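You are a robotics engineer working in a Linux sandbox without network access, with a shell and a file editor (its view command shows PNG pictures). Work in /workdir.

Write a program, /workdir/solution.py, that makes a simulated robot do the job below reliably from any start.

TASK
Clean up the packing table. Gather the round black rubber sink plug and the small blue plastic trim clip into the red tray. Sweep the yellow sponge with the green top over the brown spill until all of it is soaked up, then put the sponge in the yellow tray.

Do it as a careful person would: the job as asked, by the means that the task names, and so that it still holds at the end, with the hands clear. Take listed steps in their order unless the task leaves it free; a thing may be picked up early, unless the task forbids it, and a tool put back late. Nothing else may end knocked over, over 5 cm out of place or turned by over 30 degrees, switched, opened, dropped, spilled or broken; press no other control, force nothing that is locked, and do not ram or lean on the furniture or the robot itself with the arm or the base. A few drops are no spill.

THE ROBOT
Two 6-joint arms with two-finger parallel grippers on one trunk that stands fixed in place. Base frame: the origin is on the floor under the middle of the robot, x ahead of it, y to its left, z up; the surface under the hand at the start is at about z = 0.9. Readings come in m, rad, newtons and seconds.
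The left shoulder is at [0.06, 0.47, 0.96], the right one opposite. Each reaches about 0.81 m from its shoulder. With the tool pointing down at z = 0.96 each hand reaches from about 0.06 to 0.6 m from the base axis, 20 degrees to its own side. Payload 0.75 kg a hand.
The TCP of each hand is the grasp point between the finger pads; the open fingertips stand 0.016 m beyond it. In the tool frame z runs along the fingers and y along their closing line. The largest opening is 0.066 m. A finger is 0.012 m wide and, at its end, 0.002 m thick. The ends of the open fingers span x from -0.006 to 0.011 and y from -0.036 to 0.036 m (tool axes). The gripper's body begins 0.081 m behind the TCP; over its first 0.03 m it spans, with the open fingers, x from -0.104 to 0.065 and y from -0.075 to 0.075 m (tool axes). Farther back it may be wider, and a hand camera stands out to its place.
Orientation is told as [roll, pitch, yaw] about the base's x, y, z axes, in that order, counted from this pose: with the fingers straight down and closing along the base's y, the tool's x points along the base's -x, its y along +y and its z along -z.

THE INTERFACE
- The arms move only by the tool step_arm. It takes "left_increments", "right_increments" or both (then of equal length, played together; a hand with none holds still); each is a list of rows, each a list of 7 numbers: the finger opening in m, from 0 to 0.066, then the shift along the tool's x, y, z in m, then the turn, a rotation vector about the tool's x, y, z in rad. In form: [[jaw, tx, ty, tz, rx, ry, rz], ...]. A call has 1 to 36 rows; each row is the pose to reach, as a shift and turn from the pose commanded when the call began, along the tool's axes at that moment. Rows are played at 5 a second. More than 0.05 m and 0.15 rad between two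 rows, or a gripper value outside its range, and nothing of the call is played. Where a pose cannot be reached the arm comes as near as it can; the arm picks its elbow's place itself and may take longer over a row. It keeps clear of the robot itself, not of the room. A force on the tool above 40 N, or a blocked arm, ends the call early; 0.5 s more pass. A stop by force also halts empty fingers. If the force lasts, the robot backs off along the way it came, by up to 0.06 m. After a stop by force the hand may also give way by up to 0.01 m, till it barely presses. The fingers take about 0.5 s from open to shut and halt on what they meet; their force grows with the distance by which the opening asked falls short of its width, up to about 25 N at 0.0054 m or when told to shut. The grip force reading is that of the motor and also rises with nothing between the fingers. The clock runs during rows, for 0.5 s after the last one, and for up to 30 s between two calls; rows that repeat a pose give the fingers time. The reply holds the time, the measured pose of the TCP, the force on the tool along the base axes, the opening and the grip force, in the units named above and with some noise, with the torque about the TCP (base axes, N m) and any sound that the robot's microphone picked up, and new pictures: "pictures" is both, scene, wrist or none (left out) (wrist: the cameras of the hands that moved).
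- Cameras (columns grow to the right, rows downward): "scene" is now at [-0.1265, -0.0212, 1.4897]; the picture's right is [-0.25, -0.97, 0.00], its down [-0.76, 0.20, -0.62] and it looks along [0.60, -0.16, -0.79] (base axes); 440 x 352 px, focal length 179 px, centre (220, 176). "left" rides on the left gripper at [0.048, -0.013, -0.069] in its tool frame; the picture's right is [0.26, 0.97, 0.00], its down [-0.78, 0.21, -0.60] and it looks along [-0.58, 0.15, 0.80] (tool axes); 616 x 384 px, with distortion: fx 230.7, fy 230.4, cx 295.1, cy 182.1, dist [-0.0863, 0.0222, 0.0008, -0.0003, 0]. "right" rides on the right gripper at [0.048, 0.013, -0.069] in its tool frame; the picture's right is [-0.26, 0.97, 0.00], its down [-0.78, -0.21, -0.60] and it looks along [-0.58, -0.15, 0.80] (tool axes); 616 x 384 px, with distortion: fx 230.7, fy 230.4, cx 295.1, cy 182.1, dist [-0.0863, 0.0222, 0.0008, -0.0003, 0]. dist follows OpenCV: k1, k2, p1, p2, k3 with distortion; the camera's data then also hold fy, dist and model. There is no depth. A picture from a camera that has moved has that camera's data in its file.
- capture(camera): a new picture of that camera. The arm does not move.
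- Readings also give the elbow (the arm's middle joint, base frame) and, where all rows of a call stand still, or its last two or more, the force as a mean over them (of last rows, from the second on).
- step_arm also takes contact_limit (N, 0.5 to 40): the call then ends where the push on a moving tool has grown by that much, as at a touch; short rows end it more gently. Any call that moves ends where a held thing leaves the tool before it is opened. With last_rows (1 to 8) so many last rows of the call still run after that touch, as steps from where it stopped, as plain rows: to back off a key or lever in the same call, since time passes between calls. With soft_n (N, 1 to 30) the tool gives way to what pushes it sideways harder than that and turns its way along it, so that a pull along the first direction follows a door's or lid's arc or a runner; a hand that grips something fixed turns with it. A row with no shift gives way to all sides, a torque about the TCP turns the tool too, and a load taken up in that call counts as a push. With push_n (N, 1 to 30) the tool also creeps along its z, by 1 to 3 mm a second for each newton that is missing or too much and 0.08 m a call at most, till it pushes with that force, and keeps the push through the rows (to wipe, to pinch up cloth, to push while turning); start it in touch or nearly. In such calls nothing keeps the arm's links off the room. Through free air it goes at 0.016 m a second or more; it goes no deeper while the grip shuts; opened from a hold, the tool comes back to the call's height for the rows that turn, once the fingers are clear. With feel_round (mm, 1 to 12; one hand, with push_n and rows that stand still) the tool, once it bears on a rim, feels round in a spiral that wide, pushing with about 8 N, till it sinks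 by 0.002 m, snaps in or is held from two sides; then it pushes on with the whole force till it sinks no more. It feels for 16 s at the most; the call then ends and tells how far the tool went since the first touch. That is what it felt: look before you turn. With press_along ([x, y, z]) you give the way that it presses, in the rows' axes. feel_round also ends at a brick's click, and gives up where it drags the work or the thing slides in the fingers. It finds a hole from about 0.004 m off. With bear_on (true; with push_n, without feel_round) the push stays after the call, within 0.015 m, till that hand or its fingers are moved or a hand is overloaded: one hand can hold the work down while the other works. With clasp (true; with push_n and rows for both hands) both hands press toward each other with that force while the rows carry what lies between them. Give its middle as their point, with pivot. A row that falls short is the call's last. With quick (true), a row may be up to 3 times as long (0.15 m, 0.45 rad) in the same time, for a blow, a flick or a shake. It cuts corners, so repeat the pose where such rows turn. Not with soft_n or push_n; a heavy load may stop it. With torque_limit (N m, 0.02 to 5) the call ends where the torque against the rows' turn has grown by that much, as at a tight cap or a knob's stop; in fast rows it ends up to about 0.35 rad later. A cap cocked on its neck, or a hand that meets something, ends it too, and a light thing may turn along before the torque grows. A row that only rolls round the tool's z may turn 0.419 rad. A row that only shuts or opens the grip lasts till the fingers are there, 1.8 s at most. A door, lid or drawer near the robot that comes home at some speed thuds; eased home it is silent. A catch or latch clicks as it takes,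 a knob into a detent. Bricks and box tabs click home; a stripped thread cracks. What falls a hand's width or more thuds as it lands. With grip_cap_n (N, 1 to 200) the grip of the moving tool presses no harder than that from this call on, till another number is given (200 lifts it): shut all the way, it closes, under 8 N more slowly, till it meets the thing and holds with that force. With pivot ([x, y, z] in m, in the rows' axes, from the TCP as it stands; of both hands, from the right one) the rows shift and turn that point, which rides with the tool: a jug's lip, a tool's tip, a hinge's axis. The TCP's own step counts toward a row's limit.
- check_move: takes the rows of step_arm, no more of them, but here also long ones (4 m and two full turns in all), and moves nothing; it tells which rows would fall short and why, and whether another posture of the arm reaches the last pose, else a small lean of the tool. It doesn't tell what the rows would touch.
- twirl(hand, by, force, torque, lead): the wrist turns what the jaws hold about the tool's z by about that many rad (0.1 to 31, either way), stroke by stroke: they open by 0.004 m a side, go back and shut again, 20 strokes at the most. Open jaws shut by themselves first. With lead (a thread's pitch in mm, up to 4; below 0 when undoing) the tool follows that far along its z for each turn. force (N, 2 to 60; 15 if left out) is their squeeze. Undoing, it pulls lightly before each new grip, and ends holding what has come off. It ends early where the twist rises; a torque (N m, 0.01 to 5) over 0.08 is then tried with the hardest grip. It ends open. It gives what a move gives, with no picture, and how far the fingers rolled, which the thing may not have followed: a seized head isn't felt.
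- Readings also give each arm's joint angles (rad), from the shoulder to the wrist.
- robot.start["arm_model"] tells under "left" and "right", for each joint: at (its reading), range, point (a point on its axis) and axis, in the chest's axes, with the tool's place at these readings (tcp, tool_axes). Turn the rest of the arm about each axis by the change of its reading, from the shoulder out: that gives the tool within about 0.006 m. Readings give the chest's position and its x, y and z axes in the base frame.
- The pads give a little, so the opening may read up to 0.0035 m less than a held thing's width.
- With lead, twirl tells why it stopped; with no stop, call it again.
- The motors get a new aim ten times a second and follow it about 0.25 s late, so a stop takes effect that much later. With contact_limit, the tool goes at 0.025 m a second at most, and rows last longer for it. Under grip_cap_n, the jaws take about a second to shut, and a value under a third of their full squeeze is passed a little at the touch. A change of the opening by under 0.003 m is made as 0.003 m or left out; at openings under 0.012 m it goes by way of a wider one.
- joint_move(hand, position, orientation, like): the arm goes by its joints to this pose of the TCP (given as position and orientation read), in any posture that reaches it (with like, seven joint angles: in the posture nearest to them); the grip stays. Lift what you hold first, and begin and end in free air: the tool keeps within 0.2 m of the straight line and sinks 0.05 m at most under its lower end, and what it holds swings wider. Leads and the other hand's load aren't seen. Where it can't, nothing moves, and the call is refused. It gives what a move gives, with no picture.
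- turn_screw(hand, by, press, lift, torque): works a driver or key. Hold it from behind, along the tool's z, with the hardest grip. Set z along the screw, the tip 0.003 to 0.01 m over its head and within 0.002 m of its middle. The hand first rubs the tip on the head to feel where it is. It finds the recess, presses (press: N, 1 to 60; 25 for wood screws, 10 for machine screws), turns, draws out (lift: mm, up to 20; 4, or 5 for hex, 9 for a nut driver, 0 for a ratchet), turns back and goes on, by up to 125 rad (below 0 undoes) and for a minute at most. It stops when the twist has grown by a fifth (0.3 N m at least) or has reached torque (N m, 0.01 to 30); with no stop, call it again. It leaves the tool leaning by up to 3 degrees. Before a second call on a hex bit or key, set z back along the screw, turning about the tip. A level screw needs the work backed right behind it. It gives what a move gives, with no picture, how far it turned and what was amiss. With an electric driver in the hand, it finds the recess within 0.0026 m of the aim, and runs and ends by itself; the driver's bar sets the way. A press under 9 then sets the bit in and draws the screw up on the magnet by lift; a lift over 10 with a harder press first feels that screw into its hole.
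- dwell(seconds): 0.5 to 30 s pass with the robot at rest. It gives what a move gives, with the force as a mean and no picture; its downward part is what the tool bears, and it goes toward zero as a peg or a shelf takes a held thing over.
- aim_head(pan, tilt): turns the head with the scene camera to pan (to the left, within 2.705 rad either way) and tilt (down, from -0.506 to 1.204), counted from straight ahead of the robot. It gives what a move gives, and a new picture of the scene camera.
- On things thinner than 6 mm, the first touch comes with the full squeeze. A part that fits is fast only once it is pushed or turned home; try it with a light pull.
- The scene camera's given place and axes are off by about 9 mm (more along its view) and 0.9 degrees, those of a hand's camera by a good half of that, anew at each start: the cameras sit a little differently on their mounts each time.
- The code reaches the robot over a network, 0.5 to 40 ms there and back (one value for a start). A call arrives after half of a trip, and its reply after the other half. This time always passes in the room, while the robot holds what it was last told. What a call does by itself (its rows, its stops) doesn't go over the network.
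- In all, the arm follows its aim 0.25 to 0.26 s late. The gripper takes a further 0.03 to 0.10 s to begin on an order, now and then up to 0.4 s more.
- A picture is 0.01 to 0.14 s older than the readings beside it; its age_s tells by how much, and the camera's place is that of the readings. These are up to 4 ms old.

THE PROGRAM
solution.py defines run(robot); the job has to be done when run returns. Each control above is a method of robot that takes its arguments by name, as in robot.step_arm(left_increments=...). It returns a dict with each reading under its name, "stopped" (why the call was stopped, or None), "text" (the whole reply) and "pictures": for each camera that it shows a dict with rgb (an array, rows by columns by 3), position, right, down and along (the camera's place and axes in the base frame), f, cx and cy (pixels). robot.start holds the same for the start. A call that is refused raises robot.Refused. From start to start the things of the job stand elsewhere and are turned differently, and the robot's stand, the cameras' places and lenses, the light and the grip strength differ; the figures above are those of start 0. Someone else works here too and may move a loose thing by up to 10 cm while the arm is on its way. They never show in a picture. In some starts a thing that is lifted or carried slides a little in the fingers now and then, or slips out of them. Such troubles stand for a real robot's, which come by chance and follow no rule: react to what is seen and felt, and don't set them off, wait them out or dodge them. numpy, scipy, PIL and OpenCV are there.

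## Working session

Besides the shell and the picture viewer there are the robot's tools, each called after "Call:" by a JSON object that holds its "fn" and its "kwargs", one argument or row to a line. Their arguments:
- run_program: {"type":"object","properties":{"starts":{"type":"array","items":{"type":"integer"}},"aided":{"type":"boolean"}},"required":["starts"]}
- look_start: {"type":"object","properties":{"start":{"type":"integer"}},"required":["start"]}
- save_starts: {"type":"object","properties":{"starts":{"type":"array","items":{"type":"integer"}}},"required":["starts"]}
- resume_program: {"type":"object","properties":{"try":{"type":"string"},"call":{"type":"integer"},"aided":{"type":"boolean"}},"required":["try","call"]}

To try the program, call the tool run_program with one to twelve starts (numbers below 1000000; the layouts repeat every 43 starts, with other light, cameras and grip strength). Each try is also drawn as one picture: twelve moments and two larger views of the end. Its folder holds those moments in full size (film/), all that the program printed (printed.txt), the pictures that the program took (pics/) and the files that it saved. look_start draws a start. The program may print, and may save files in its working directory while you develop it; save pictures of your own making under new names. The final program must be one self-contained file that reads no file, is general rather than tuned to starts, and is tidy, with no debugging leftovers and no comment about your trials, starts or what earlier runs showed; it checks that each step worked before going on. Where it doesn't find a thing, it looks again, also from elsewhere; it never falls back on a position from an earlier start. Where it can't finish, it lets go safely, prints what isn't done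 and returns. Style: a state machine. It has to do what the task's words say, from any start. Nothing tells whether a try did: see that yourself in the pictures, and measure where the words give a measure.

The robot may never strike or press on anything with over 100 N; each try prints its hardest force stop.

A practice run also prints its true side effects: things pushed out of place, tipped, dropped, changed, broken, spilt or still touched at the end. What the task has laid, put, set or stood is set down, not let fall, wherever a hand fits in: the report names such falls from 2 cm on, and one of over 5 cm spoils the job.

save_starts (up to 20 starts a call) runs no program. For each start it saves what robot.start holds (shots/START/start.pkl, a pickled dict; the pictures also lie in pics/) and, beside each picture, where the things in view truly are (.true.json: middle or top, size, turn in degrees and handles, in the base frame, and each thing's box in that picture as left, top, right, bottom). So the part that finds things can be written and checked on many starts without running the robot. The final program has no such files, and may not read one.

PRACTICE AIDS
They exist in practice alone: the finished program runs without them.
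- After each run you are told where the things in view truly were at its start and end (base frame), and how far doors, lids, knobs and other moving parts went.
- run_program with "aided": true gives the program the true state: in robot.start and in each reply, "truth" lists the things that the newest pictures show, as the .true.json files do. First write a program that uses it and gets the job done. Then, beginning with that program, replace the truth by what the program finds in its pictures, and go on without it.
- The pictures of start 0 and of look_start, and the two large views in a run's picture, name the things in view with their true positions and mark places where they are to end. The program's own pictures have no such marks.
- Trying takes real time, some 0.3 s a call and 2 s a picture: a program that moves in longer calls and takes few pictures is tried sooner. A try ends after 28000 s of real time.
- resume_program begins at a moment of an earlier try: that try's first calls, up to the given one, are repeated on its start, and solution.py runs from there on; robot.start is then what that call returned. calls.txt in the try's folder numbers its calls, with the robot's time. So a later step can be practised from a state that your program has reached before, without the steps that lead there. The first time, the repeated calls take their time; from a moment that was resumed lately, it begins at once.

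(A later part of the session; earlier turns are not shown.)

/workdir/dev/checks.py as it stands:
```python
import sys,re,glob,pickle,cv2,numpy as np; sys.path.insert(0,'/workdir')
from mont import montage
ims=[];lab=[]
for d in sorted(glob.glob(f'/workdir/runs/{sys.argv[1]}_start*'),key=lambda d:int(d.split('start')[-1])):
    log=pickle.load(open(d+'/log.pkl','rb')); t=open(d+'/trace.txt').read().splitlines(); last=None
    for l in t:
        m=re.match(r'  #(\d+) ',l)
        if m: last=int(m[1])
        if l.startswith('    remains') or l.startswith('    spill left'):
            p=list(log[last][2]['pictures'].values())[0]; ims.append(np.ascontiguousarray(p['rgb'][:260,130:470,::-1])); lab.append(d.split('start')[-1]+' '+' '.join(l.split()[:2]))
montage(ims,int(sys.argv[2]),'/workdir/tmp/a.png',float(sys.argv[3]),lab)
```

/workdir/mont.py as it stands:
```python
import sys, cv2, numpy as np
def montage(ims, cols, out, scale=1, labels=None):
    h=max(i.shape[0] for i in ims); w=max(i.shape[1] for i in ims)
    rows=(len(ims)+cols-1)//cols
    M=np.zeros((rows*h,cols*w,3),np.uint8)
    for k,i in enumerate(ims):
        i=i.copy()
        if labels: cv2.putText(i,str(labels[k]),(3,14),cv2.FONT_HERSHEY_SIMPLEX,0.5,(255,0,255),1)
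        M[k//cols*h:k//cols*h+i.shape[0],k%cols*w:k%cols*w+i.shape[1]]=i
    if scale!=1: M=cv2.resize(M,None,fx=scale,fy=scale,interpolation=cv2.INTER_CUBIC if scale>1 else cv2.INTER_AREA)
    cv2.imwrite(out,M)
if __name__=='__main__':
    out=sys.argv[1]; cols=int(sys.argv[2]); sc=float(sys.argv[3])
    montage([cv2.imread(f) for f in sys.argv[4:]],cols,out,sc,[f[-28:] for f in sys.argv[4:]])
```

Call:
{"fn": "run_program", "kwargs": {
  "starts": [231,232,233,234,235,236,237,238,239,240,258,259]
}}

```text
start 231: the program ran to its end; ended at 249 s after 139 calls; force stops 0; side effects: none; picture: runs/057_start231/film.png
truly, at the start (base frame, m): trim clip middle [0.493, 0.186, 0.909], turned 124.0 degrees; parts tray middle [0.378, 0.027, 0.92], turned 19.0 degrees; sink plug middle [0.563, 0.264, 0.91], turned -112.0 degrees; sponge middle [0.345, -0.261, 0.916]; parts tray middle [0.617, -0.16, 0.915], turned 160.0 degrees; brake pad box middle [0.38, -0.45, 0.937], turned -86.0 degrees
truly, at the end (base frame, m): trim clip middle [0.389, 0.002, 0.912], turned 114.0 degrees; parts tray middle [0.368, 0.028, 0.92], turned 18.0 degrees; sink plug middle [0.364, 0.044, 0.914], turned -160.0 degrees; sponge middle [0.618, -0.157, 0.92]; parts tray middle [0.617, -0.16, 0.915], turned 160.0 degrees; brake pad box middle [0.38, -0.45, 0.937], turned -86.0 degrees; fuel filter box middle [0.38, -0.63, 0.97], turned -98.0 degrees
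truly, parts that move: top packing table drawer slides from 0 (shut) to 336 (open) mm: 0 at the start, 0 to 0 on the way, 0 at the end; second packing table drawer slides from 0 (shut) to 336 (open) mm: 0 at the start, 0 to 0 on the way, 0 at the end
The job is done.

start 232: the program ran to its end; ended at 254 s after 144 calls; force stops 0; side effects: none; picture: runs/057_start232/film.png
truly, at the start (base frame, m): trim clip middle [0.336, 0.311, 0.909], turned -5.0 degrees; parts tray middle [0.451, 0.25, 0.92], turned -137.0 degrees; sink plug middle [0.627, 0.201, 0.91], turned -107.0 degrees; sponge middle [0.353, -0.188, 0.916]; parts tray middle [0.544, -0.135, 0.915], turned -25.0 degrees; brake pad box middle [0.38, -0.35, 0.937], turned -86.0 degrees
truly, at the end (base frame, m): trim clip middle [0.44, 0.263, 0.913], turned -31.0 degrees; parts tray middle [0.452, 0.251, 0.92], turned -139.0 degrees; sink plug middle [0.484, 0.254, 0.914], turned -83.0 degrees; sponge middle [0.544, -0.135, 0.92]; parts tray middle [0.544, -0.135, 0.915], turned -25.0 degrees; fuel filter box middle [0.38, -0.53, 0.97], turned -98.0 degrees; brake pad box middle [0.38, -0.35, 0.937], turned -86.0 degrees; parts tray middle [0.37, -0.75, 0.93], turned -90.0 degrees
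truly, parts that move: top packing table drawer slides from 0 (shut) to 336 (open) mm: 0 at the start, 0 to 0 on the way, 0 at the end; second packing table drawer slides from 0 (shut) to 336 (open) mm: 0 at the start, 0 to 0 on the way, 0 at the end; scanner clear key slides from 0 (shut) to 4 (open) mm: -0 at the start, -0 to -0 on the way, -0 at the end
The job is done.

start 233: the program ran to its end; ended at 254 s after 139 calls; force stops 0; side effects: none; picture: runs/057_start233/film.png
truly, at the start (base frame, m): trim clip middle [0.31, 0.103, 0.909], turned 83.0 degrees; parts tray middle [0.42, 0.102, 0.92], turned 136.0 degrees; sink plug middle [0.642, 0.207, 0.91], turned -97.0 degrees; sponge middle [0.381, -0.245, 0.916]; parts tray middle [0.577, -0.169, 0.915], turned 113.0 degrees; brake pad box middle [0.38, -0.4, 0.937], turned -86.0 degrees
truly, at the end (base frame, m): trim clip middle [0.414, 0.116, 0.913], turned 116.0 degrees; parts tray middle [0.424, 0.102, 0.92], turned 136.0 degrees; sink plug middle [0.43, 0.085, 0.914], turned -157.0 degrees; sponge middle [0.58, -0.171, 0.92]; parts tray middle [0.577, -0.169, 0.915], turned 113.0 degrees; fuel filter box middle [0.38, -0.58, 0.97], turned -98.0 degrees; brake pad box middle [0.38, -0.4, 0.937], turned -86.0 degrees; parts tray middle [0.37, -0.8, 0.93], turned -90.0 degrees
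truly, parts that move: top packing table drawer slides from 0 (shut) to 336 (open) mm: 0 at the start, 0 to 0 on the way, 0 at the end; scanner clear key slides from 0 (shut) to 4 (open) mm: -0 at the start, -0 to -0 on the way, -0 at the end; second packing table drawer slides from 0 (shut) to 336 (open) mm: 0 at the start, 0 to 0 on the way, 0 at the end
The job is done.

start 234: the program ran to its end; ended at 260 s after 152 calls; force stops 0; side effects: none; picture: runs/057_start234/film.png
truly, at the start (base frame, m): trim clip middle [0.483, 0.371, 0.909], turned -132.0 degrees; parts tray middle [0.383, 0.127, 0.92], turned 178.0 degrees; sink plug middle [0.503, 0.118, 0.91], turned 5.0 degrees; sponge middle [0.379, -0.186, 0.916]; parts tray middle [0.575, -0.059, 0.915], turned 32.0 degrees; brake pad box middle [0.43, -0.35, 0.937], turned -86.0 degrees
truly, at the end (base frame, m): trim clip middle [0.384, 0.153, 0.913], turned 112.0 degrees; parts tray middle [0.382, 0.134, 0.92], turned -178.0 degrees; sink plug middle [0.407, 0.112, 0.914], turned 8.0 degrees; sponge middle [0.573, -0.058, 0.92]; parts tray middle [0.575, -0.059, 0.915], turned 32.0 degrees; fuel filter box middle [0.43, -0.53, 0.97], turned -98.0 degrees; brake pad box middle [0.43, -0.35, 0.937], turned -86.0 degrees; parts tray middle [0.42, -0.75, 0.93], turned -90.0 degrees
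truly, parts that move: top packing table drawer slides from 0 (shut) to 336 (open) mm: 0 at the start, 0 to 0 on the way, 0 at the end; second packing table drawer slides from 0 (shut) to 336 (open) mm: 0 at the start, 0 to 0 on the way, 0 at the end
PICK_PART: the sink plug is not where it was
The job is done.

start 235: the program ran to its end; ended at 261 s after 143 calls; force stops 0; side effects: none; picture: runs/057_start235/film.png
truly, at the start (base frame, m): parts tray middle [0.417, 0.072, 0.92], turned -140.0 degrees; sink plug middle [0.566, 0.021, 0.91], turned 89.0 degrees; sponge middle [0.46, -0.298, 0.916]; parts tray middle [0.62, -0.147, 0.915], turned 144.0 degrees; brake pad box middle [0.38, -0.45, 0.937], turned -86.0 degrees
truly, at the end (base frame, m): trim clip middle [0.407, 0.078, 0.913], turned 131.0 degrees; parts tray middle [0.417, 0.076, 0.92], turned -140.0 degrees; sink plug middle [0.45, 0.075, 0.914], turned 141.0 degrees; sponge middle [0.624, -0.143, 0.92]; parts tray middle [0.62, -0.147, 0.915], turned 143.0 degrees; brake pad box middle [0.38, -0.45, 0.937], turned -86.0 degrees; fuel filter box middle [0.38, -0.63, 0.97], turned -98.0 degrees
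truly, parts that move: top packing table drawer slides from 0 (shut) to 336 (open) mm: 0 at the start, 0 to 0 on the way, 0 at the end; scanner clear key slides from 0 (shut) to 4 (open) mm: -0 at the start, -0 to -0 on the way, -0 at the end; second packing table drawer slides from 0 (shut) to 336 (open) mm: 0 at the start, 0 to 0 on the way, 0 at the end
The job is done.

start 236: the program ran to its end; ended at 302 s after 174 calls; force stops 0; side effects: none; picture: runs/057_start236/film.png
truly, at the start (base frame, m): trim clip middle [0.38, 0.125, 0.909], turned -7.0 degrees; parts tray middle [0.488, 0.161, 0.92], turned -89.0 degrees; sink plug middle [0.538, -0.017, 0.91], turned 109.0 degrees; sponge middle [0.432, -0.273, 0.916]; parts tray middle [0.562, -0.161, 0.915], turned -98.0 degrees; brake pad box middle [0.38, -0.45, 0.937], turned -86.0 degrees
truly, at the end (base frame, m): trim clip middle [0.473, 0.162, 0.913], turned -7.0 degrees; parts tray middle [0.493, 0.164, 0.92], turned -89.0 degrees; sink plug middle [0.506, 0.148, 0.914], turned 97.0 degrees; sponge middle [0.56, -0.169, 0.92]; parts tray middle [0.562, -0.161, 0.915], turned -98.0 degrees; brake pad box middle [0.38, -0.45, 0.937], turned -86.0 degrees; fuel filter box middle [0.38, -0.63, 0.97], turned -98.0 degrees
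truly, parts that move: top packing table drawer slides from 0 (shut) to 336 (open) mm: 0 at the start, 0 to 0 on the way, 0 at the end; second packing table drawer slides from 0 (shut) to 336 (open) mm: 0 at the start, 0 to 0 on the way, 0 at the end
PICK_PART: the trim clip is not where it was
The job is done.

start 237: the program ran to its end; ended at 252 s after 145 calls; force stops 0; side effects: none; picture: runs/057_start237/film.png
truly, at the start (base frame, m): trim clip middle [0.366, 0.198, 0.909], turned -159.0 degrees; parts tray middle [0.423, 0.079, 0.92], turned -157.0 degrees; sink plug middle [0.655, 0.194, 0.91], turned 164.0 degrees; sponge middle [0.448, -0.155, 0.916]; parts tray middle [0.637, -0.135, 0.915], turned 11.0 degrees; brake pad box middle [0.43, -0.4, 0.937], turned -86.0 degrees
truly, at the end (base frame, m): trim clip middle [0.412, 0.089, 0.913], turned 111.0 degrees; parts tray middle [0.42, 0.082, 0.92], turned -157.0 degrees; sink plug middle [0.454, 0.075, 0.914], turned 168.0 degrees; sponge middle [0.634, -0.133, 0.92]; parts tray middle [0.637, -0.135, 0.915], turned 11.0 degrees; fuel filter box middle [0.43, -0.58, 0.97], turned -98.0 degrees; brake pad box middle [0.43, -0.4, 0.937], turned -86.0 degrees; parts tray middle [0.42, -0.8, 0.93], turned -90.0 degrees
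truly, parts that move: top packing table drawer slides from 0 (shut) to 336 (open) mm: 0 at the start, 0 to 0 on the way, 0 at the end; second packing table drawer slides from 0 (shut) to 336 (open) mm: 0 at the start, 0 to 0 on the way, 0 at the end
The job is done.

start 238: the program ran to its end; ended at 271 s after 152 calls; force stops 0; side effects: none; picture: runs/057_start238/film.png
truly, at the start (base frame, m): trim clip middle [0.322, 0.262, 0.909], turned -142.0 degrees; parts tray middle [0.472, 0.12, 0.92], turned 94.0 degrees; sink plug middle [0.658, 0.244, 0.91], turned 44.0 degrees; sponge middle [0.301, -0.133, 0.916]; parts tray middle [0.561, -0.082, 0.915], turned 67.0 degrees; brake pad box middle [0.38, -0.35, 0.937], turned -86.0 degrees
truly, at the end (base frame, m): trim clip middle [0.456, 0.115, 0.913], turned -174.0 degrees; parts tray middle [0.479, 0.121, 0.92], turned 95.0 degrees; sink plug middle [0.505, 0.101, 0.914], turned 22.0 degrees; sponge middle [0.559, -0.08, 0.92]; parts tray middle [0.561, -0.082, 0.915], turned 67.0 degrees; fuel filter box middle [0.38, -0.53, 0.97], turned -98.0 degrees; brake pad box middle [0.38, -0.35, 0.937], turned -86.0 degrees; parts tray middle [0.37, -0.75, 0.93], turned -90.0 degrees
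truly, parts that move: top packing table drawer slides from 0 (shut) to 336 (open) mm: 0 at the start, 0 to 0 on the way, 0 at the end; second packing table drawer slides from 0 (shut) to 336 (open) mm: 0 at the start, 0 to 0 on the way, 0 at the end
The job is done.

start 239: the program ran to its end; ended at 259 s after 145 calls; force stops 0; side effects: none; picture: runs/057_start239/film.png
truly, at the start (base frame, m): trim clip middle [0.508, 0.309, 0.909], turned 138.0 degrees; parts tray middle [0.375, 0.093, 0.92], turned 33.0 degrees; sink plug middle [0.629, 0.077, 0.91], turned 65.0 degrees; sponge middle [0.362, -0.218, 0.916]; parts tray middle [0.634, -0.143, 0.915], turned -92.0 degrees; brake pad box middle [0.43, -0.4, 0.937], turned -86.0 degrees
truly, at the end (base frame, m): trim clip middle [0.363, 0.108, 0.913], turned 130.0 degrees; parts tray middle [0.38, 0.096, 0.92], turned 32.0 degrees; sink plug middle [0.403, 0.092, 0.914], turned 89.0 degrees; sponge middle [0.642, -0.146, 0.92]; parts tray middle [0.634, -0.143, 0.915], turned -92.0 degrees; fuel filter box middle [0.43, -0.58, 0.97], turned -98.0 degrees; brake pad box middle [0.43, -0.4, 0.937], turned -86.0 degrees; parts tray middle [0.42, -0.8, 0.93], turned -90.0 degrees
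truly, parts that move: top packing table drawer slides from 0 (shut) to 336 (open) mm: 0 at the start, 0 to 0 on the way, 0 at the end; scanner clear key slides from 0 (shut) to 4 (open) mm: -0 at the start, -0 to -0 on the way, -0 at the end; second packing table drawer slides from 0 (shut) to 336 (open) mm: 0 at the start, 0 to 0 on the way, 0 at the end
The job is done.

start 240: the program ran to its end; ended at 314 s after 186 calls; force stops 0; side effects: none; picture: runs/057_start240/film.png
truly, at the start (base frame, m): trim clip middle [0.534, 0.175, 0.909], turned 143.0 degrees; parts tray middle [0.404, 0.092, 0.92], turned -123.0 degrees; sink plug middle [0.494, 0.27, 0.91], turned -140.0 degrees; sponge middle [0.374, -0.249, 0.916]; parts tray middle [0.552, -0.193, 0.915], turned -170.0 degrees; brake pad box middle [0.43, -0.4, 0.937], turned -86.0 degrees
truly, at the end (base frame, m): trim clip middle [0.393, 0.111, 0.913], turned -178.0 degrees; parts tray middle [0.408, 0.1, 0.92], turned -115.0 degrees; sink plug middle [0.42, 0.079, 0.914], turned 176.0 degrees; sponge middle [0.551, -0.193, 0.92]; parts tray middle [0.552, -0.193, 0.915], turned -170.0 degrees; fuel filter box middle [0.43, -0.58, 0.97], turned -98.0 degrees; brake pad box middle [0.43, -0.4, 0.937], turned -86.0 degrees; parts tray middle [0.42, -0.8, 0.93], turned -90.0 degrees
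truly, parts that move: top packing table drawer slides from 0 (shut) to 336 (open) mm: 0 at the start, 0 to 0 on the way, 0 at the end; scanner clear key slides from 0 (shut) to 4 (open) mm: -0 at the start, -0 to -0 on the way, -0 at the end; second packing table drawer slides from 0 (shut) to 336 (open) mm: 0 at the start, 0 to 0 on the way, 0 at the end
PICK_PART: the trim clip is not where it was
SET_DOWN_PART: the trim clip slipped out of the fingers
The job is done.

start 258: the program ran to its end; ended at 271 s after 153 calls; force stops 0; side effects: none; picture: runs/057_start258/film.png
truly, at the start (base frame, m): trim clip middle [0.487, 0.243, 0.909], turned -3.0 degrees; parts tray middle [0.317, 0.02, 0.92], turned 177.0 degrees; sink plug middle [0.507, 0.098, 0.91], turned 132.0 degrees; sponge middle [0.404, -0.312, 0.916]; parts tray middle [0.637, -0.13, 0.915], turned -99.0 degrees; brake pad box middle [0.38, -0.45, 0.937], turned -86.0 degrees
truly, at the end (base frame, m): parts tray middle [0.317, 0.02, 0.92], turned 177.0 degrees; sink plug middle [0.335, -0.002, 0.914], turned 123.0 degrees; sponge middle [0.634, -0.129, 0.92]; parts tray middle [0.637, -0.13, 0.915], turned -99.0 degrees; brake pad box middle [0.38, -0.45, 0.937], turned -86.0 degrees; fuel filter box middle [0.38, -0.63, 0.97], turned -98.0 degrees
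truly, parts that move: top packing table drawer slides from 0 (shut) to 336 (open) mm: 0 at the start, 0 to 0 on the way, 0 at the end; scanner clear key slides from 0 (shut) to 4 (open) mm: -0 at the start, -0 to -0 on the way, -0 at the end; second packing table drawer slides from 0 (shut) to 336 (open) mm: 0 at the start, 0 to 0 on the way, 0 at the end
SET_DOWN_PART: the trim clip slipped out of the fingers
The job is done.

start 259: the program ran to its end; ended at 283 s after 166 calls; force stops 0; side effects: none; picture: runs/057_start259/film.png
truly, at the start (base frame, m): trim clip middle [0.465, 0.32, 0.909], turned -179.0 degrees; parts tray middle [0.539, 0.078, 0.92], turned 39.0 degrees; sink plug middle [0.496, 0.253, 0.91], turned -90.0 degrees; sponge middle [0.421, -0.244, 0.916]; parts tray middle [0.622, -0.154, 0.915], turned -99.0 degrees; brake pad box middle [0.43, -0.4, 0.937], turned -86.0 degrees
truly, at the end (base frame, m): trim clip middle [0.534, 0.083, 0.913], turned 129.0 degrees; parts tray middle [0.541, 0.079, 0.92], turned 39.0 degrees; sink plug middle [0.58, 0.075, 0.914], turned -65.0 degrees; sponge middle [0.622, -0.15, 0.92]; parts tray middle [0.622, -0.154, 0.915], turned -99.0 degrees; fuel filter box middle [0.43, -0.58, 0.97], turned -98.0 degrees; brake pad box middle [0.43, -0.4, 0.937], turned -86.0 degrees; parts tray middle [0.42, -0.8, 0.93], turned -90.0 degrees
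truly, parts that move: top packing table drawer slides from 0 (shut) to 336 (open) mm: 0 at the start, 0 to 0 on the way, 0 at the end; second packing table drawer slides from 0 (shut) to 336 (open) mm: 0 at the start, 0 to 0 on the way, 0 at the end
The job is done.
```

```bash
cd /workdir; python3 dev/sum.py 057 | cut -c1-150; python3 dev/checks.py 057 6 0.7
```

```text
057_start231 fpdffpdfYMFPWCSsLF. Fmax 31 low [5, 4, 10, 6, -2] slides 10 ahead [7, 6, 6] rem ['0'] intray ['[ 0.0026 -0.0018]'] tilt ['2.3', '1.7', '1
057_start232 fpdffpdfYMFPWCSsLF. Fmax 30 low [4, 6, 3, 5, 0] slides 11 ahead [4, 6, 6] rem ['0'] intray ['[-0.0048 -0.0029]'] tilt ['2.9', '1.8', '1.8
057_start233 fpdffpdfYMFPWCSsLF. Fmax 32 low [2, 5, 3, 3, 0] slides 11 ahead [5, 3, 4] rem ['0'] intray ['[-0.0031  0.0032]'] tilt ['0.4', '1.0', '1.0
057_start234 fpfpdffpdfYMFPWCSsLF. Fmax 34 low [3, 3, 3, 5, 0] slides 11 ahead [10, 9, 9] rem ['0'] intray ['[0.0025 0.006 ]'] tilt ['3.4', '1.4', '1.
057_start235 fpdffpdfYMFPWCSsLF. Fmax 35 low [5, 5, 4, 2, -1] slides 11 ahead [6, 4, 5] rem ['0'] intray ['[ 0.005 -0.   ]'] tilt ['0.7', '1.2', '1.2'
057_start236 fpdffpfpdfYMFPWCSsLHLF. Fmax 29 low [2, 0, 4, 6, -1] slides 11 ahead [6, 5, 5] rem ['0'] intray ['[-0.0063  0.0022]'] tilt ['1.7', '2.1',
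057_start237 fpdffpdfYMFPWCSsLF. Fmax 34 low [5, 7, 5, 6, -1] slides 11 ahead [7, 6, 6] rem ['0'] intray ['[0.0004 0.0077]'] tilt ['1.8', '4.2', '4.2'
057_start238 fpdffpdfYMFPWCSsLF. Fmax 31 low [4, 6, 3, 4, 1] slides 11 ahead [4, 4, 4] rem ['0'] intray ['[0.0028 0.0035]'] tilt ['3.6', '2.5', '2.5',
057_start239 fpdffpdfYMFPWCSsLF. Fmax 31 low [4, 4, 4, 3, 1] slides 12 ahead [6, 5, 6] rem ['0'] intray ['[ 0.0066 -0.0033]'] tilt ['1.6', '2.8', '2.9
057_start240 fpdffpfpdfpdfYMFUFPWCSsLF. Fmax 30 low [4, 2, 4, 3, 6, 0, 1] slides 10 ahead [6, 6, 6] rem ['0'] intray ['[-0.001   0.0025]'] tilt ['0.6'
057_start258 fpdffpdfYMFUFPWCSsLF. Fmax 33 low [7, 4, 4, -2, -3] slides 11 ahead [6, 4, 4] rem ['0'] intray ['[0.0012 0.0081]'] tilt ['0.8', '2.3', '1
057_start259 fpdffpdfYMFUFPWCSsLF. Fmax 31 low [3, 0, 3, 3, -1, 0] slides 11 ahead [4, 4, 4] rem ['0'] intray ['[0.0087 0.0092]'] tilt ['3.1', '2.6', 
```

View /workdir/tmp/a.png

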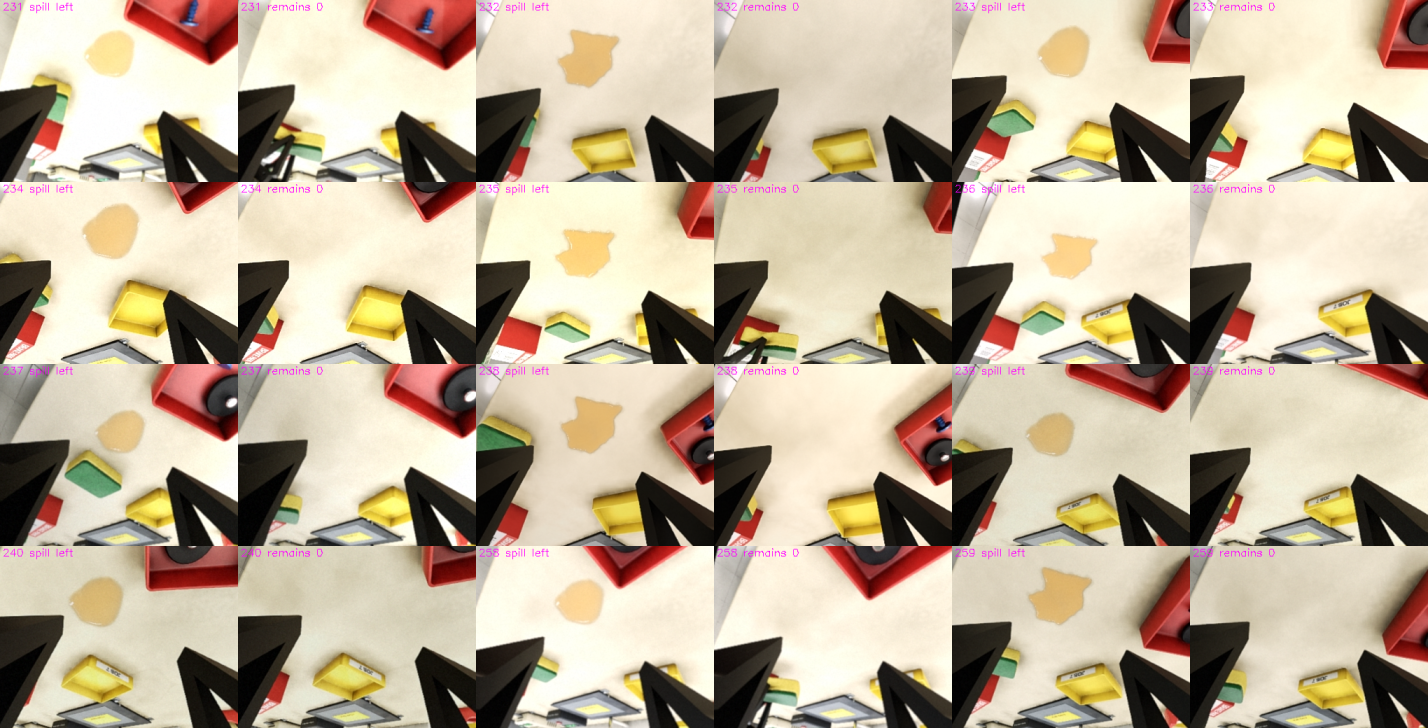

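```bash
cd /workdir; ls; ls runs | tail -15; ls runs/057_start258; wc -l src/*
```

```text
build.py
dev
geo.py
mont.py
pics
runs
shots
solution.py
src
start0
tmp
tr.sh
056_start228
056_start229
056_start230
057_start231
057_start232
057_start233
057_start234
057_start235
057_start236
057_start237
057_start238
057_start239
057_start240
057_start258
057_start259
calls.txt
film
film.png
log.pkl
pics
printed.txt
solution.py
trace.txt
  165 src/a_geometry.py
  298 src/b_seeing.py
  264 src/c_arm.py
  217 src/d_planning.py
  511 src/e_job.py
 1455 total
```

```bash
cd /workdir; grep -n -i "in tray\|slip\|STATE\|^>" runs/057_start258/printed.txt | head -80; cat tr.sh
```

```text
1:SET_DOWN_PART: the trim clip slipped out of the fingers
#!/bin/bash
# usage: tr.sh run from to   (brief trace without moves when 4th arg given)
f=/workdir/runs/$1/trace.txt
if [ -n "$4" ]; then awk -v a="$2" -v b="$3" '$0~a{f=1} f&&$0~b{exit} f{print}' $f | grep -v '^  #' | cut -c1-170
else awk -v a="$2" -v b="$3" '$0~a{f=1} f&&$0~b{exit} f{print}' $f | sed 's/ pic *//' | cut -c1-170; fi
```

```bash
cd /workdir; cut -c1-200 runs/057_start258/trace.txt | head -90; ls runs/057_start258/pics runs/057_start258/film
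```

```text
    calibrate left 0 [-0.0278 -0.0087  0.0375] 0.0191
    calibrate right 0 [-0.0066  0.0021 -0.0039] 0.0134
STATE SURVEY
  #1 l t=2.8 n=11 p=[0.2224, 0.4703, 1.1195] o=[0.005, 0.005, -0.501] F=[8.22, 1.05, 6.15] w=0.066 ff=0.0 pic   
    calibrate left 1 [ 0.0032 -0.0032 -0.0036] 0.0002
  #2 r t=6.8 n=17 p=[0.2209, -0.4711, 1.1401] o=[0.01, -0.007, 0.499] F=[8.33, 1.29, 7.85] w=0.066 ff=0.1 pic   
    calibrate right 1 [ 0.0017  0.0027 -0.0072] 0.0004
  #3 aim_head {'pan': 0.0, 'tilt': 0.8}
    head {'red tray': array([0.3306, 0.0269, 0.    ]), 'yellow tray': array([ 0.6713, -0.1245,  1.3963]), 'sponge': array([ 0.4241, -0.3128,  0.    ]), 'sink plug': array([0.5296, 0.111 , 0.    ]), 'b
STATE FIND_PART
  #4 l t=12.6 n=21 p=[0.3116, 0.0575, 1.0768] o=[0.012, -0.08, -1.017] F=[-9.53, 16.32, -10.09] w=0.066 ff=0.1 pic   
    calibrate left 2 [ 0.0035 -0.003  -0.0035] 0.0001
    calibrate left 3 [ 0.0035 -0.003  -0.0035] 0.0001
    fit red tray [0.313  0.0182 1.5124] err [-1.1  2.4] 0.0051 match 0.93 misfit 0.59 shown 0.99 belied 0.01
    see red tray  [0.313  0.0182 1.5124] twist [-1.1  2.4 -0. ] rise 0.0051
    calibrate left 4 [ 0.0035 -0.003  -0.0035] 0.0001
    in tray? sink plug [0.4955 0.0965 0.    ] 0.81 beyond 0.1141
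    in tray? sink plug [0.2353 0.043  0.    ] 0.4 beyond 0.0383
    in tray? sink plug [0.7845 0.1927 0.    ] 0.33 beyond 0.3570
    in tray? sink plug [ 0.7263 -0.2853  0.    ] 0.25 beyond 0.3318
    in tray? sink plug [ 0.1936 -0.0392  0.    ] 0.08 beyond 0.0631
  #5 l t=15.9 n=13 p=[0.491, 0.1382, 1.0307] o=[0.051, -0.218, -0.671] F=[-16.44, 12.91, -6.48] w=0.066 ff=0.1 pic   
    calibrate left 5 [ 0.0033 -0.003  -0.0032] 0.0001
    fit sink plug [ 0.5066  0.0961 -0.0138] err [-0.2 -0.8] 0.0019 match 0.95 misfit 0.46 shown 0.91 belied 0.09
    see sink plug  [ 0.5066  0.0961 -0.0138] twist [-1.3  1.6 -0. ] rise 0.0071
STATE PICK_PART
    choose: slack 0.0350 room 0.0478 cost 0.0015
  #6 l t=17.9 n=6 p=[0.4964, 0.1067, 0.9859] o=[0.049, -0.223, -0.707] F=[3.9, -3.5, 6.9] w=0.066 ff=0.1 pic   
    fit sink plug [0.5095 0.0967 0.0045] err [-0.  -0.7] -0.0009 match 0.97 misfit 0.59 shown 0.92 belied 0.08
    see sink plug  [0.5095 0.0967 0.0045] twist [-1.4  0.9 -0. ] rise 0.0061
    choose: slack 0.0350 room 0.0461 cost 0.0017
  #7 l t=19.5 n=4 p=[0.5021, 0.1037, 0.9459] o=[0.045, -0.157, -0.703] F=[4.7, -3.4, 6.3] w=0.066 ff=0.0 pic   
    fit sink plug [0.5108 0.0973 0.0163] err [-0.3 -1.1] 0.0001 match 0.96 misfit 0.61 shown 0.92 belied 0.08
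    see sink plug  [0.5108 0.0973 0.0163] twist [-1.6 -0.3 -0. ] rise 0.0063
  #8 l t=20.3 n=1 p=[0.5021, 0.1038, 0.9454] o=[0.045, -0.155, -0.703] F=[4.46, -4.28, 6.03] w=0.066 ff=0.0 pic   
  #9 l t=21.4 n=3 p=[0.5093, 0.0983, 0.9368] o=[0.021, -0.199, -0.698] F=[2.75, -3.65, 6.18] w=0.066 ff=0.0 pic   
  #10 l t=22.6 n=3 p=[0.5096, 0.0984, 0.9252] o=[0.018, -0.183, -0.695] F=[-3.26, 1.67, 3.43] w=0.066 ff=0.1 pic   
  #11 l t=23.7 n=3 p=[0.5091, 0.0981, 0.9173] o=[0.016, -0.162, -0.7] F=[-20.49, 16.73, -0.88] w=0.066 ff=0.0 pic   
  #12 l t=24.8 n=3 p=[0.5092, 0.098, 0.9173] o=[0.016, -0.162, -0.702] F=[-3.2, 3.0, 9.88] w=0.066 ff=0.0 pic   
  #13 l t=25.8 n=2 p=[0.5092, 0.098, 0.9172] o=[0.016, -0.162, -0.702] F=[1.7, -1.5, 11.4] w=0.066 ff=0.0 pic   
    lowered, off [-0.0004 -0.0003  0.0067 -0.0063  0.009  -0.0031]
  #14 l t=28.0 n=3 p=[0.5064, 0.0938, 0.9171] o=[0.009, -0.166, -0.703] F=[1.06, -3.23, 10.38] w=0.0439 ff=11.2 pic {'grip_cap_n': 15}  
  #15 l t=28.9 n=2 p=[0.5063, 0.0939, 0.9171] o=[0.009, -0.176, -0.703] F=[13.3, -12.9, 12.8] w=0.0439 ff=11.3 pic {'grip_cap_n': 10}  
STATE SET_DOWN_PART
  #16 l t=32.5 n=15 p=[0.2948, 0.0535, 0.9859] o=[0.023, 0.068, -1.059] F=[11.1, -18.48, 1.42] w=0.0439 ff=11.0 pic   
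    fit red tray [0.3243 0.0148 1.5108] err [0. 0.] -0.0001 match 0.48 misfit 0.13 shown 0.46 belied 0.02
    see red tray  [0.3243 0.0148 1.5108] twist [-1.6 -0.2 -0. ] rise 0.0061
    choose: slack 0.0350 room 0.0048 cost -0.0046
  #17 l t=36.0 n=9 p=[0.3366, 0.0039, 0.9757] o=[0.042, -0.412, -0.86] F=[9.9, -16.1, 2.8] w=0.0439 ff=11.2 pic   
  #18 l t=36.9 n=2 p=[0.3346, 0.0026, 0.9666] o=[0.023, -0.454, -0.862] F=[9.7, -18.5, 1.4] w=0.0439 ff=11.3 pic   
  #19 l t=38.1 n=3 p=[0.3342, 0.0029, 0.9611] o=[0.014, -0.459, -0.85] F=[7.68, -14.14, 1.99] w=0.0439 ff=11.4 pic   
  #20 l t=39.2 n=3 p=[0.3345, 0.0014, 0.9582] o=[0.011, -0.473, -0.85] F=[4.4, -8.77, 3.51] w=0.0439 ff=10.4 pic   
  #21 l t=40.3 n=3 p=[0.3346, 0.0028, 0.9551] o=[0.012, -0.471, -0.852] F=[1.67, -3.97, 5.67] w=0.0439 ff=10.6 pic   
  #22 l t=41.5 n=3 p=[0.3352, 0.0037, 0.945] o=[0.016, -0.457, -0.85] F=[0.12, -1.58, 5.06] w=0.0439 ff=11.0 pic   
  #23 l t=42.6 n=3 p=[0.336, 0.0023, 0.9356] o=[0.017, -0.459, -0.852] F=[1.3, -1.88, 5.6] w=0.0439 ff=11.0 pic   
  #24 l t=43.7 n=3 p=[0.3362, 0.0025, 0.9269] o=[0.019, -0.452, -0.85] F=[0.27, -0.76, 5.74] w=0.0439 ff=11.1 pic   
  #25 l t=44.9 n=3 p=[0.3369, 0.0013, 0.9237] o=[0.017, -0.468, -0.857] F=[3.18, -5.02, 9.07] w=0.0439 ff=11.0 pic   
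  #26 l t=46.0 n=3 p=[0.337, 0.0011, 0.9227] o=[0.016, -0.471, -0.857] F=[2.5, -4.28, 9.6] w=0.0439 ff=11.2 pic   
  #27 l t=46.9 n=2 p=[0.337, 0.0012, 0.9225] o=[0.016, -0.471, -0.857] F=[-0.1, 0.6, 7.2] w=0.0439 ff=11.2 pic   
    lowered, off [ 0.0018 -0.0012  0.0043 -0.0041  0.0151 -0.0013]
  #28 l t=48.7 n=3 p=[0.3372, 0.0013, 0.9224] o=[0.014, -0.471, -0.855] F=[1.12, -1.58, 0.38] w=0.0507 ff=0.0 pic   
  #29 l t=50.0 n=4 p=[0.3359, 0.0028, 0.9738] o=[0.028, -0.417, -0.854] F=[0.1, 0.9, -8.1] w=0.0507 ff=0.1 pic   
  #30 l t=51.8 n=1 p=[0.3355, 0.0023, 0.9736] o=[0.025, -0.417, -0.853] F=[4.0, -8.1, 3.47] w=0.066 ff=0.1 pic   
STATE FIND_PART
  #31 l t=54.1 n=9 p=[0.3025, 0.049, 1.0708] o=[0.023, -0.075, -1.042] F=[-10.8, 17.64, -9.88] w=0.066 ff=0.0 pic   
    fit red tray [0.3231 0.0198 1.5   ] err [ 0.9 -0.8] -0.0017 match 0.94 misfit 0.29 shown 0.92 belied 0.01
    see red tray  [0.3231 0.0198 1.5   ] twist [-0.7 -1.  -0. ] rise 0.0045
    in tray? sink plug [ 0.343  -0.0037  0.    ] 0.94 beyond -0.0221
STATE FIND_PART
  #32 l t=55.5 n=4 p=[0.3043, 0.0503, 1.0733] o=[0.004, -0.063, -1.041] F=[-10.91, 17.18, -10.8] w=0.066 ff=0.2 pic   
    fit red tray [0.3241 0.0208 1.4986] err [ 0.4 -0.4] -0.0 match 0.94 misfit 0.40 shown 0.92 belied 0.01
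    see red tray  [0.3241 0.0208 1.4986] twist [-0.3 -1.4 -0.1] rise 0.0044
    in tray? trim clip [0.5015 0.2514 0.    ] 0.95 beyond 0.1764
  #33 l t=59.2 n=15 p=[0.3018, 0.1145, 1.0783] o=[0.044, 0.033, -0.002] F=[10.96, -16.49, 5.66] w=0.066 ff=0.0 pic   
  #34 l t=62.4 n=13 p=[0.4888, 0.2585, 1.0382] o=[0.007, 0.031, -0.452] F=[-18.76, 8.9, -9.09] w=0.066 ff=0.0 pic   
    fit trim clip [ 0.4921  0.2443 -0.0703] err [0.1 0.2] 0.0009 match 0.90 misfit 0.29 shown 0.93 belied 0.07
    see trim clip  [ 0.4921  0.2443 -0.0703] twist [-0.2 -1.2 -0.1] rise 0.0053
STATE PICK_PART
    choose: slack 0.0350 room 0.0810 cost 0.0004
  #35 l t=65.0 n=8 p=[0.4924, 0.2464, 0.9904] o=[0.018, 0.023, -0.07] F=[3.7, -0.8, 5.5] w=0.066 ff=0.1 pic   
    fit trim clip [ 0.4918  0.2454 -0.0564] err [-0.1  0.2] -0.0006 match 0.93 misfit 0.31 shown 0.95 belied 0.05
    see trim clip  [ 0.4918  0.2454 -0.0564] twist [-0.3 -1.  -0.1] rise 0.0048
    choose: slack 0.0350 room 0.0810 cost 0.0004
  #36 l t=66.8 n=4 p=[0.4915, 0.2465, 0.9512] o=[0.016, 0.017, -0.056] F=[0.6, 0.9, 5.4] w=0.066 ff=0.0 pic   
    fit trim clip [0.4907 0.2454 6.2272] err [0.  0.5] -0.0013 match 0.93 misfit 0.26 shown 0.94 belied 0.06
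    see trim clip  [0.4907 0.2454 6.2272] twist [-0.3 -0.5 -0.1] rise 0.0035
  #37 l t=68.7 n=1 p=[0.4915, 0.2468, 0.9497] o=[0.017, 0.017, -0.058] F=[0.2, -0.26, 4.16] w=0.0418 ff=0.0 pic   
  #38 l t=69.8 n=3 p=[0.4913, 0.246, 0.9404] o=[0.011, 0.01, -0.056] F=[3.88, -2.13, 5.5] w=0.0418 ff=0.0 pic   
  #39 l t=71.0 n=3 p=[0.4901, 0.2446, 0.9318] o=[0.0, 0.009, -0.054] F=[2.58, -2.01, 5.58] w=0.0418 ff=0.1 pic   
  #40 l t=72.1 n=3 p=[0.4909, 0.2457, 0.9213] o=[0.003, 0.002, -0.056] F=[2.84, -1.23, 5.53] w=0.0418 ff=0.1 pic   
runs/057_start258/film:
00_0s.png
01_16s.png
02_36s.png
03_54s.png
04_71s.png
05_88s.png
06_120s.png
07_142s.png
08_168s.png
09_199s.png
10_237s.png
11_271s.png

runs/057_start258/pics:
000_left.json
000_left.png
000_right.json
000_right.png
000_scene.json
000_scene.png
001_left.json
001_left.png
002_right.json
002_right.png
004_scene.json
004_scene.png
005_left.json
005_left.png
006_left.json
006_left.png
008_left.json
008_left.png
009_left.json
009_left.png
020_left.json
020_left.png
038_left.json
038_left.png
040_left.json
040_left.png
041_left.json
041_left.png
043_left.json
043_left.png
044_left.json
044_left.png
046_left.json
046_left.png
058_left.json
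058_left.png
065_left.json
065_left.png
066_right.json
066_right.png
068_right.json
068_right.png
069_left.json
069_left.png
073_scene.json
073_scene.png
074_left.json
074_left.png
077_right.json
077_right.png
078_right.json
078_right.png
080_right.json
080_right.png
099_right.json
099_right.png
100_right.json
100_right.png
103_right.json
103_right.png
104_right.json
104_right.png
105_right.json
105_right.png
106_right.json
106_right.png
107_right.json
107_right.png
108_right.json
108_right.png
109_right.json
109_right.png
110_right.json
110_right.png
111_right.json
111_right.png
113_right.json
113_right.png
114_right.json
114_right.png
118_right.json
118_right.png
141_right.json
141_right.png
143_left.json
143_left.png
145_left.json
145_left.png
146_right.json
146_right.png
148_left.json
148_left.png
160_right.json
160_right.png
175_right.json
175_right.png
179_right.json
179_right.png
181_right.json
181_right.png
```

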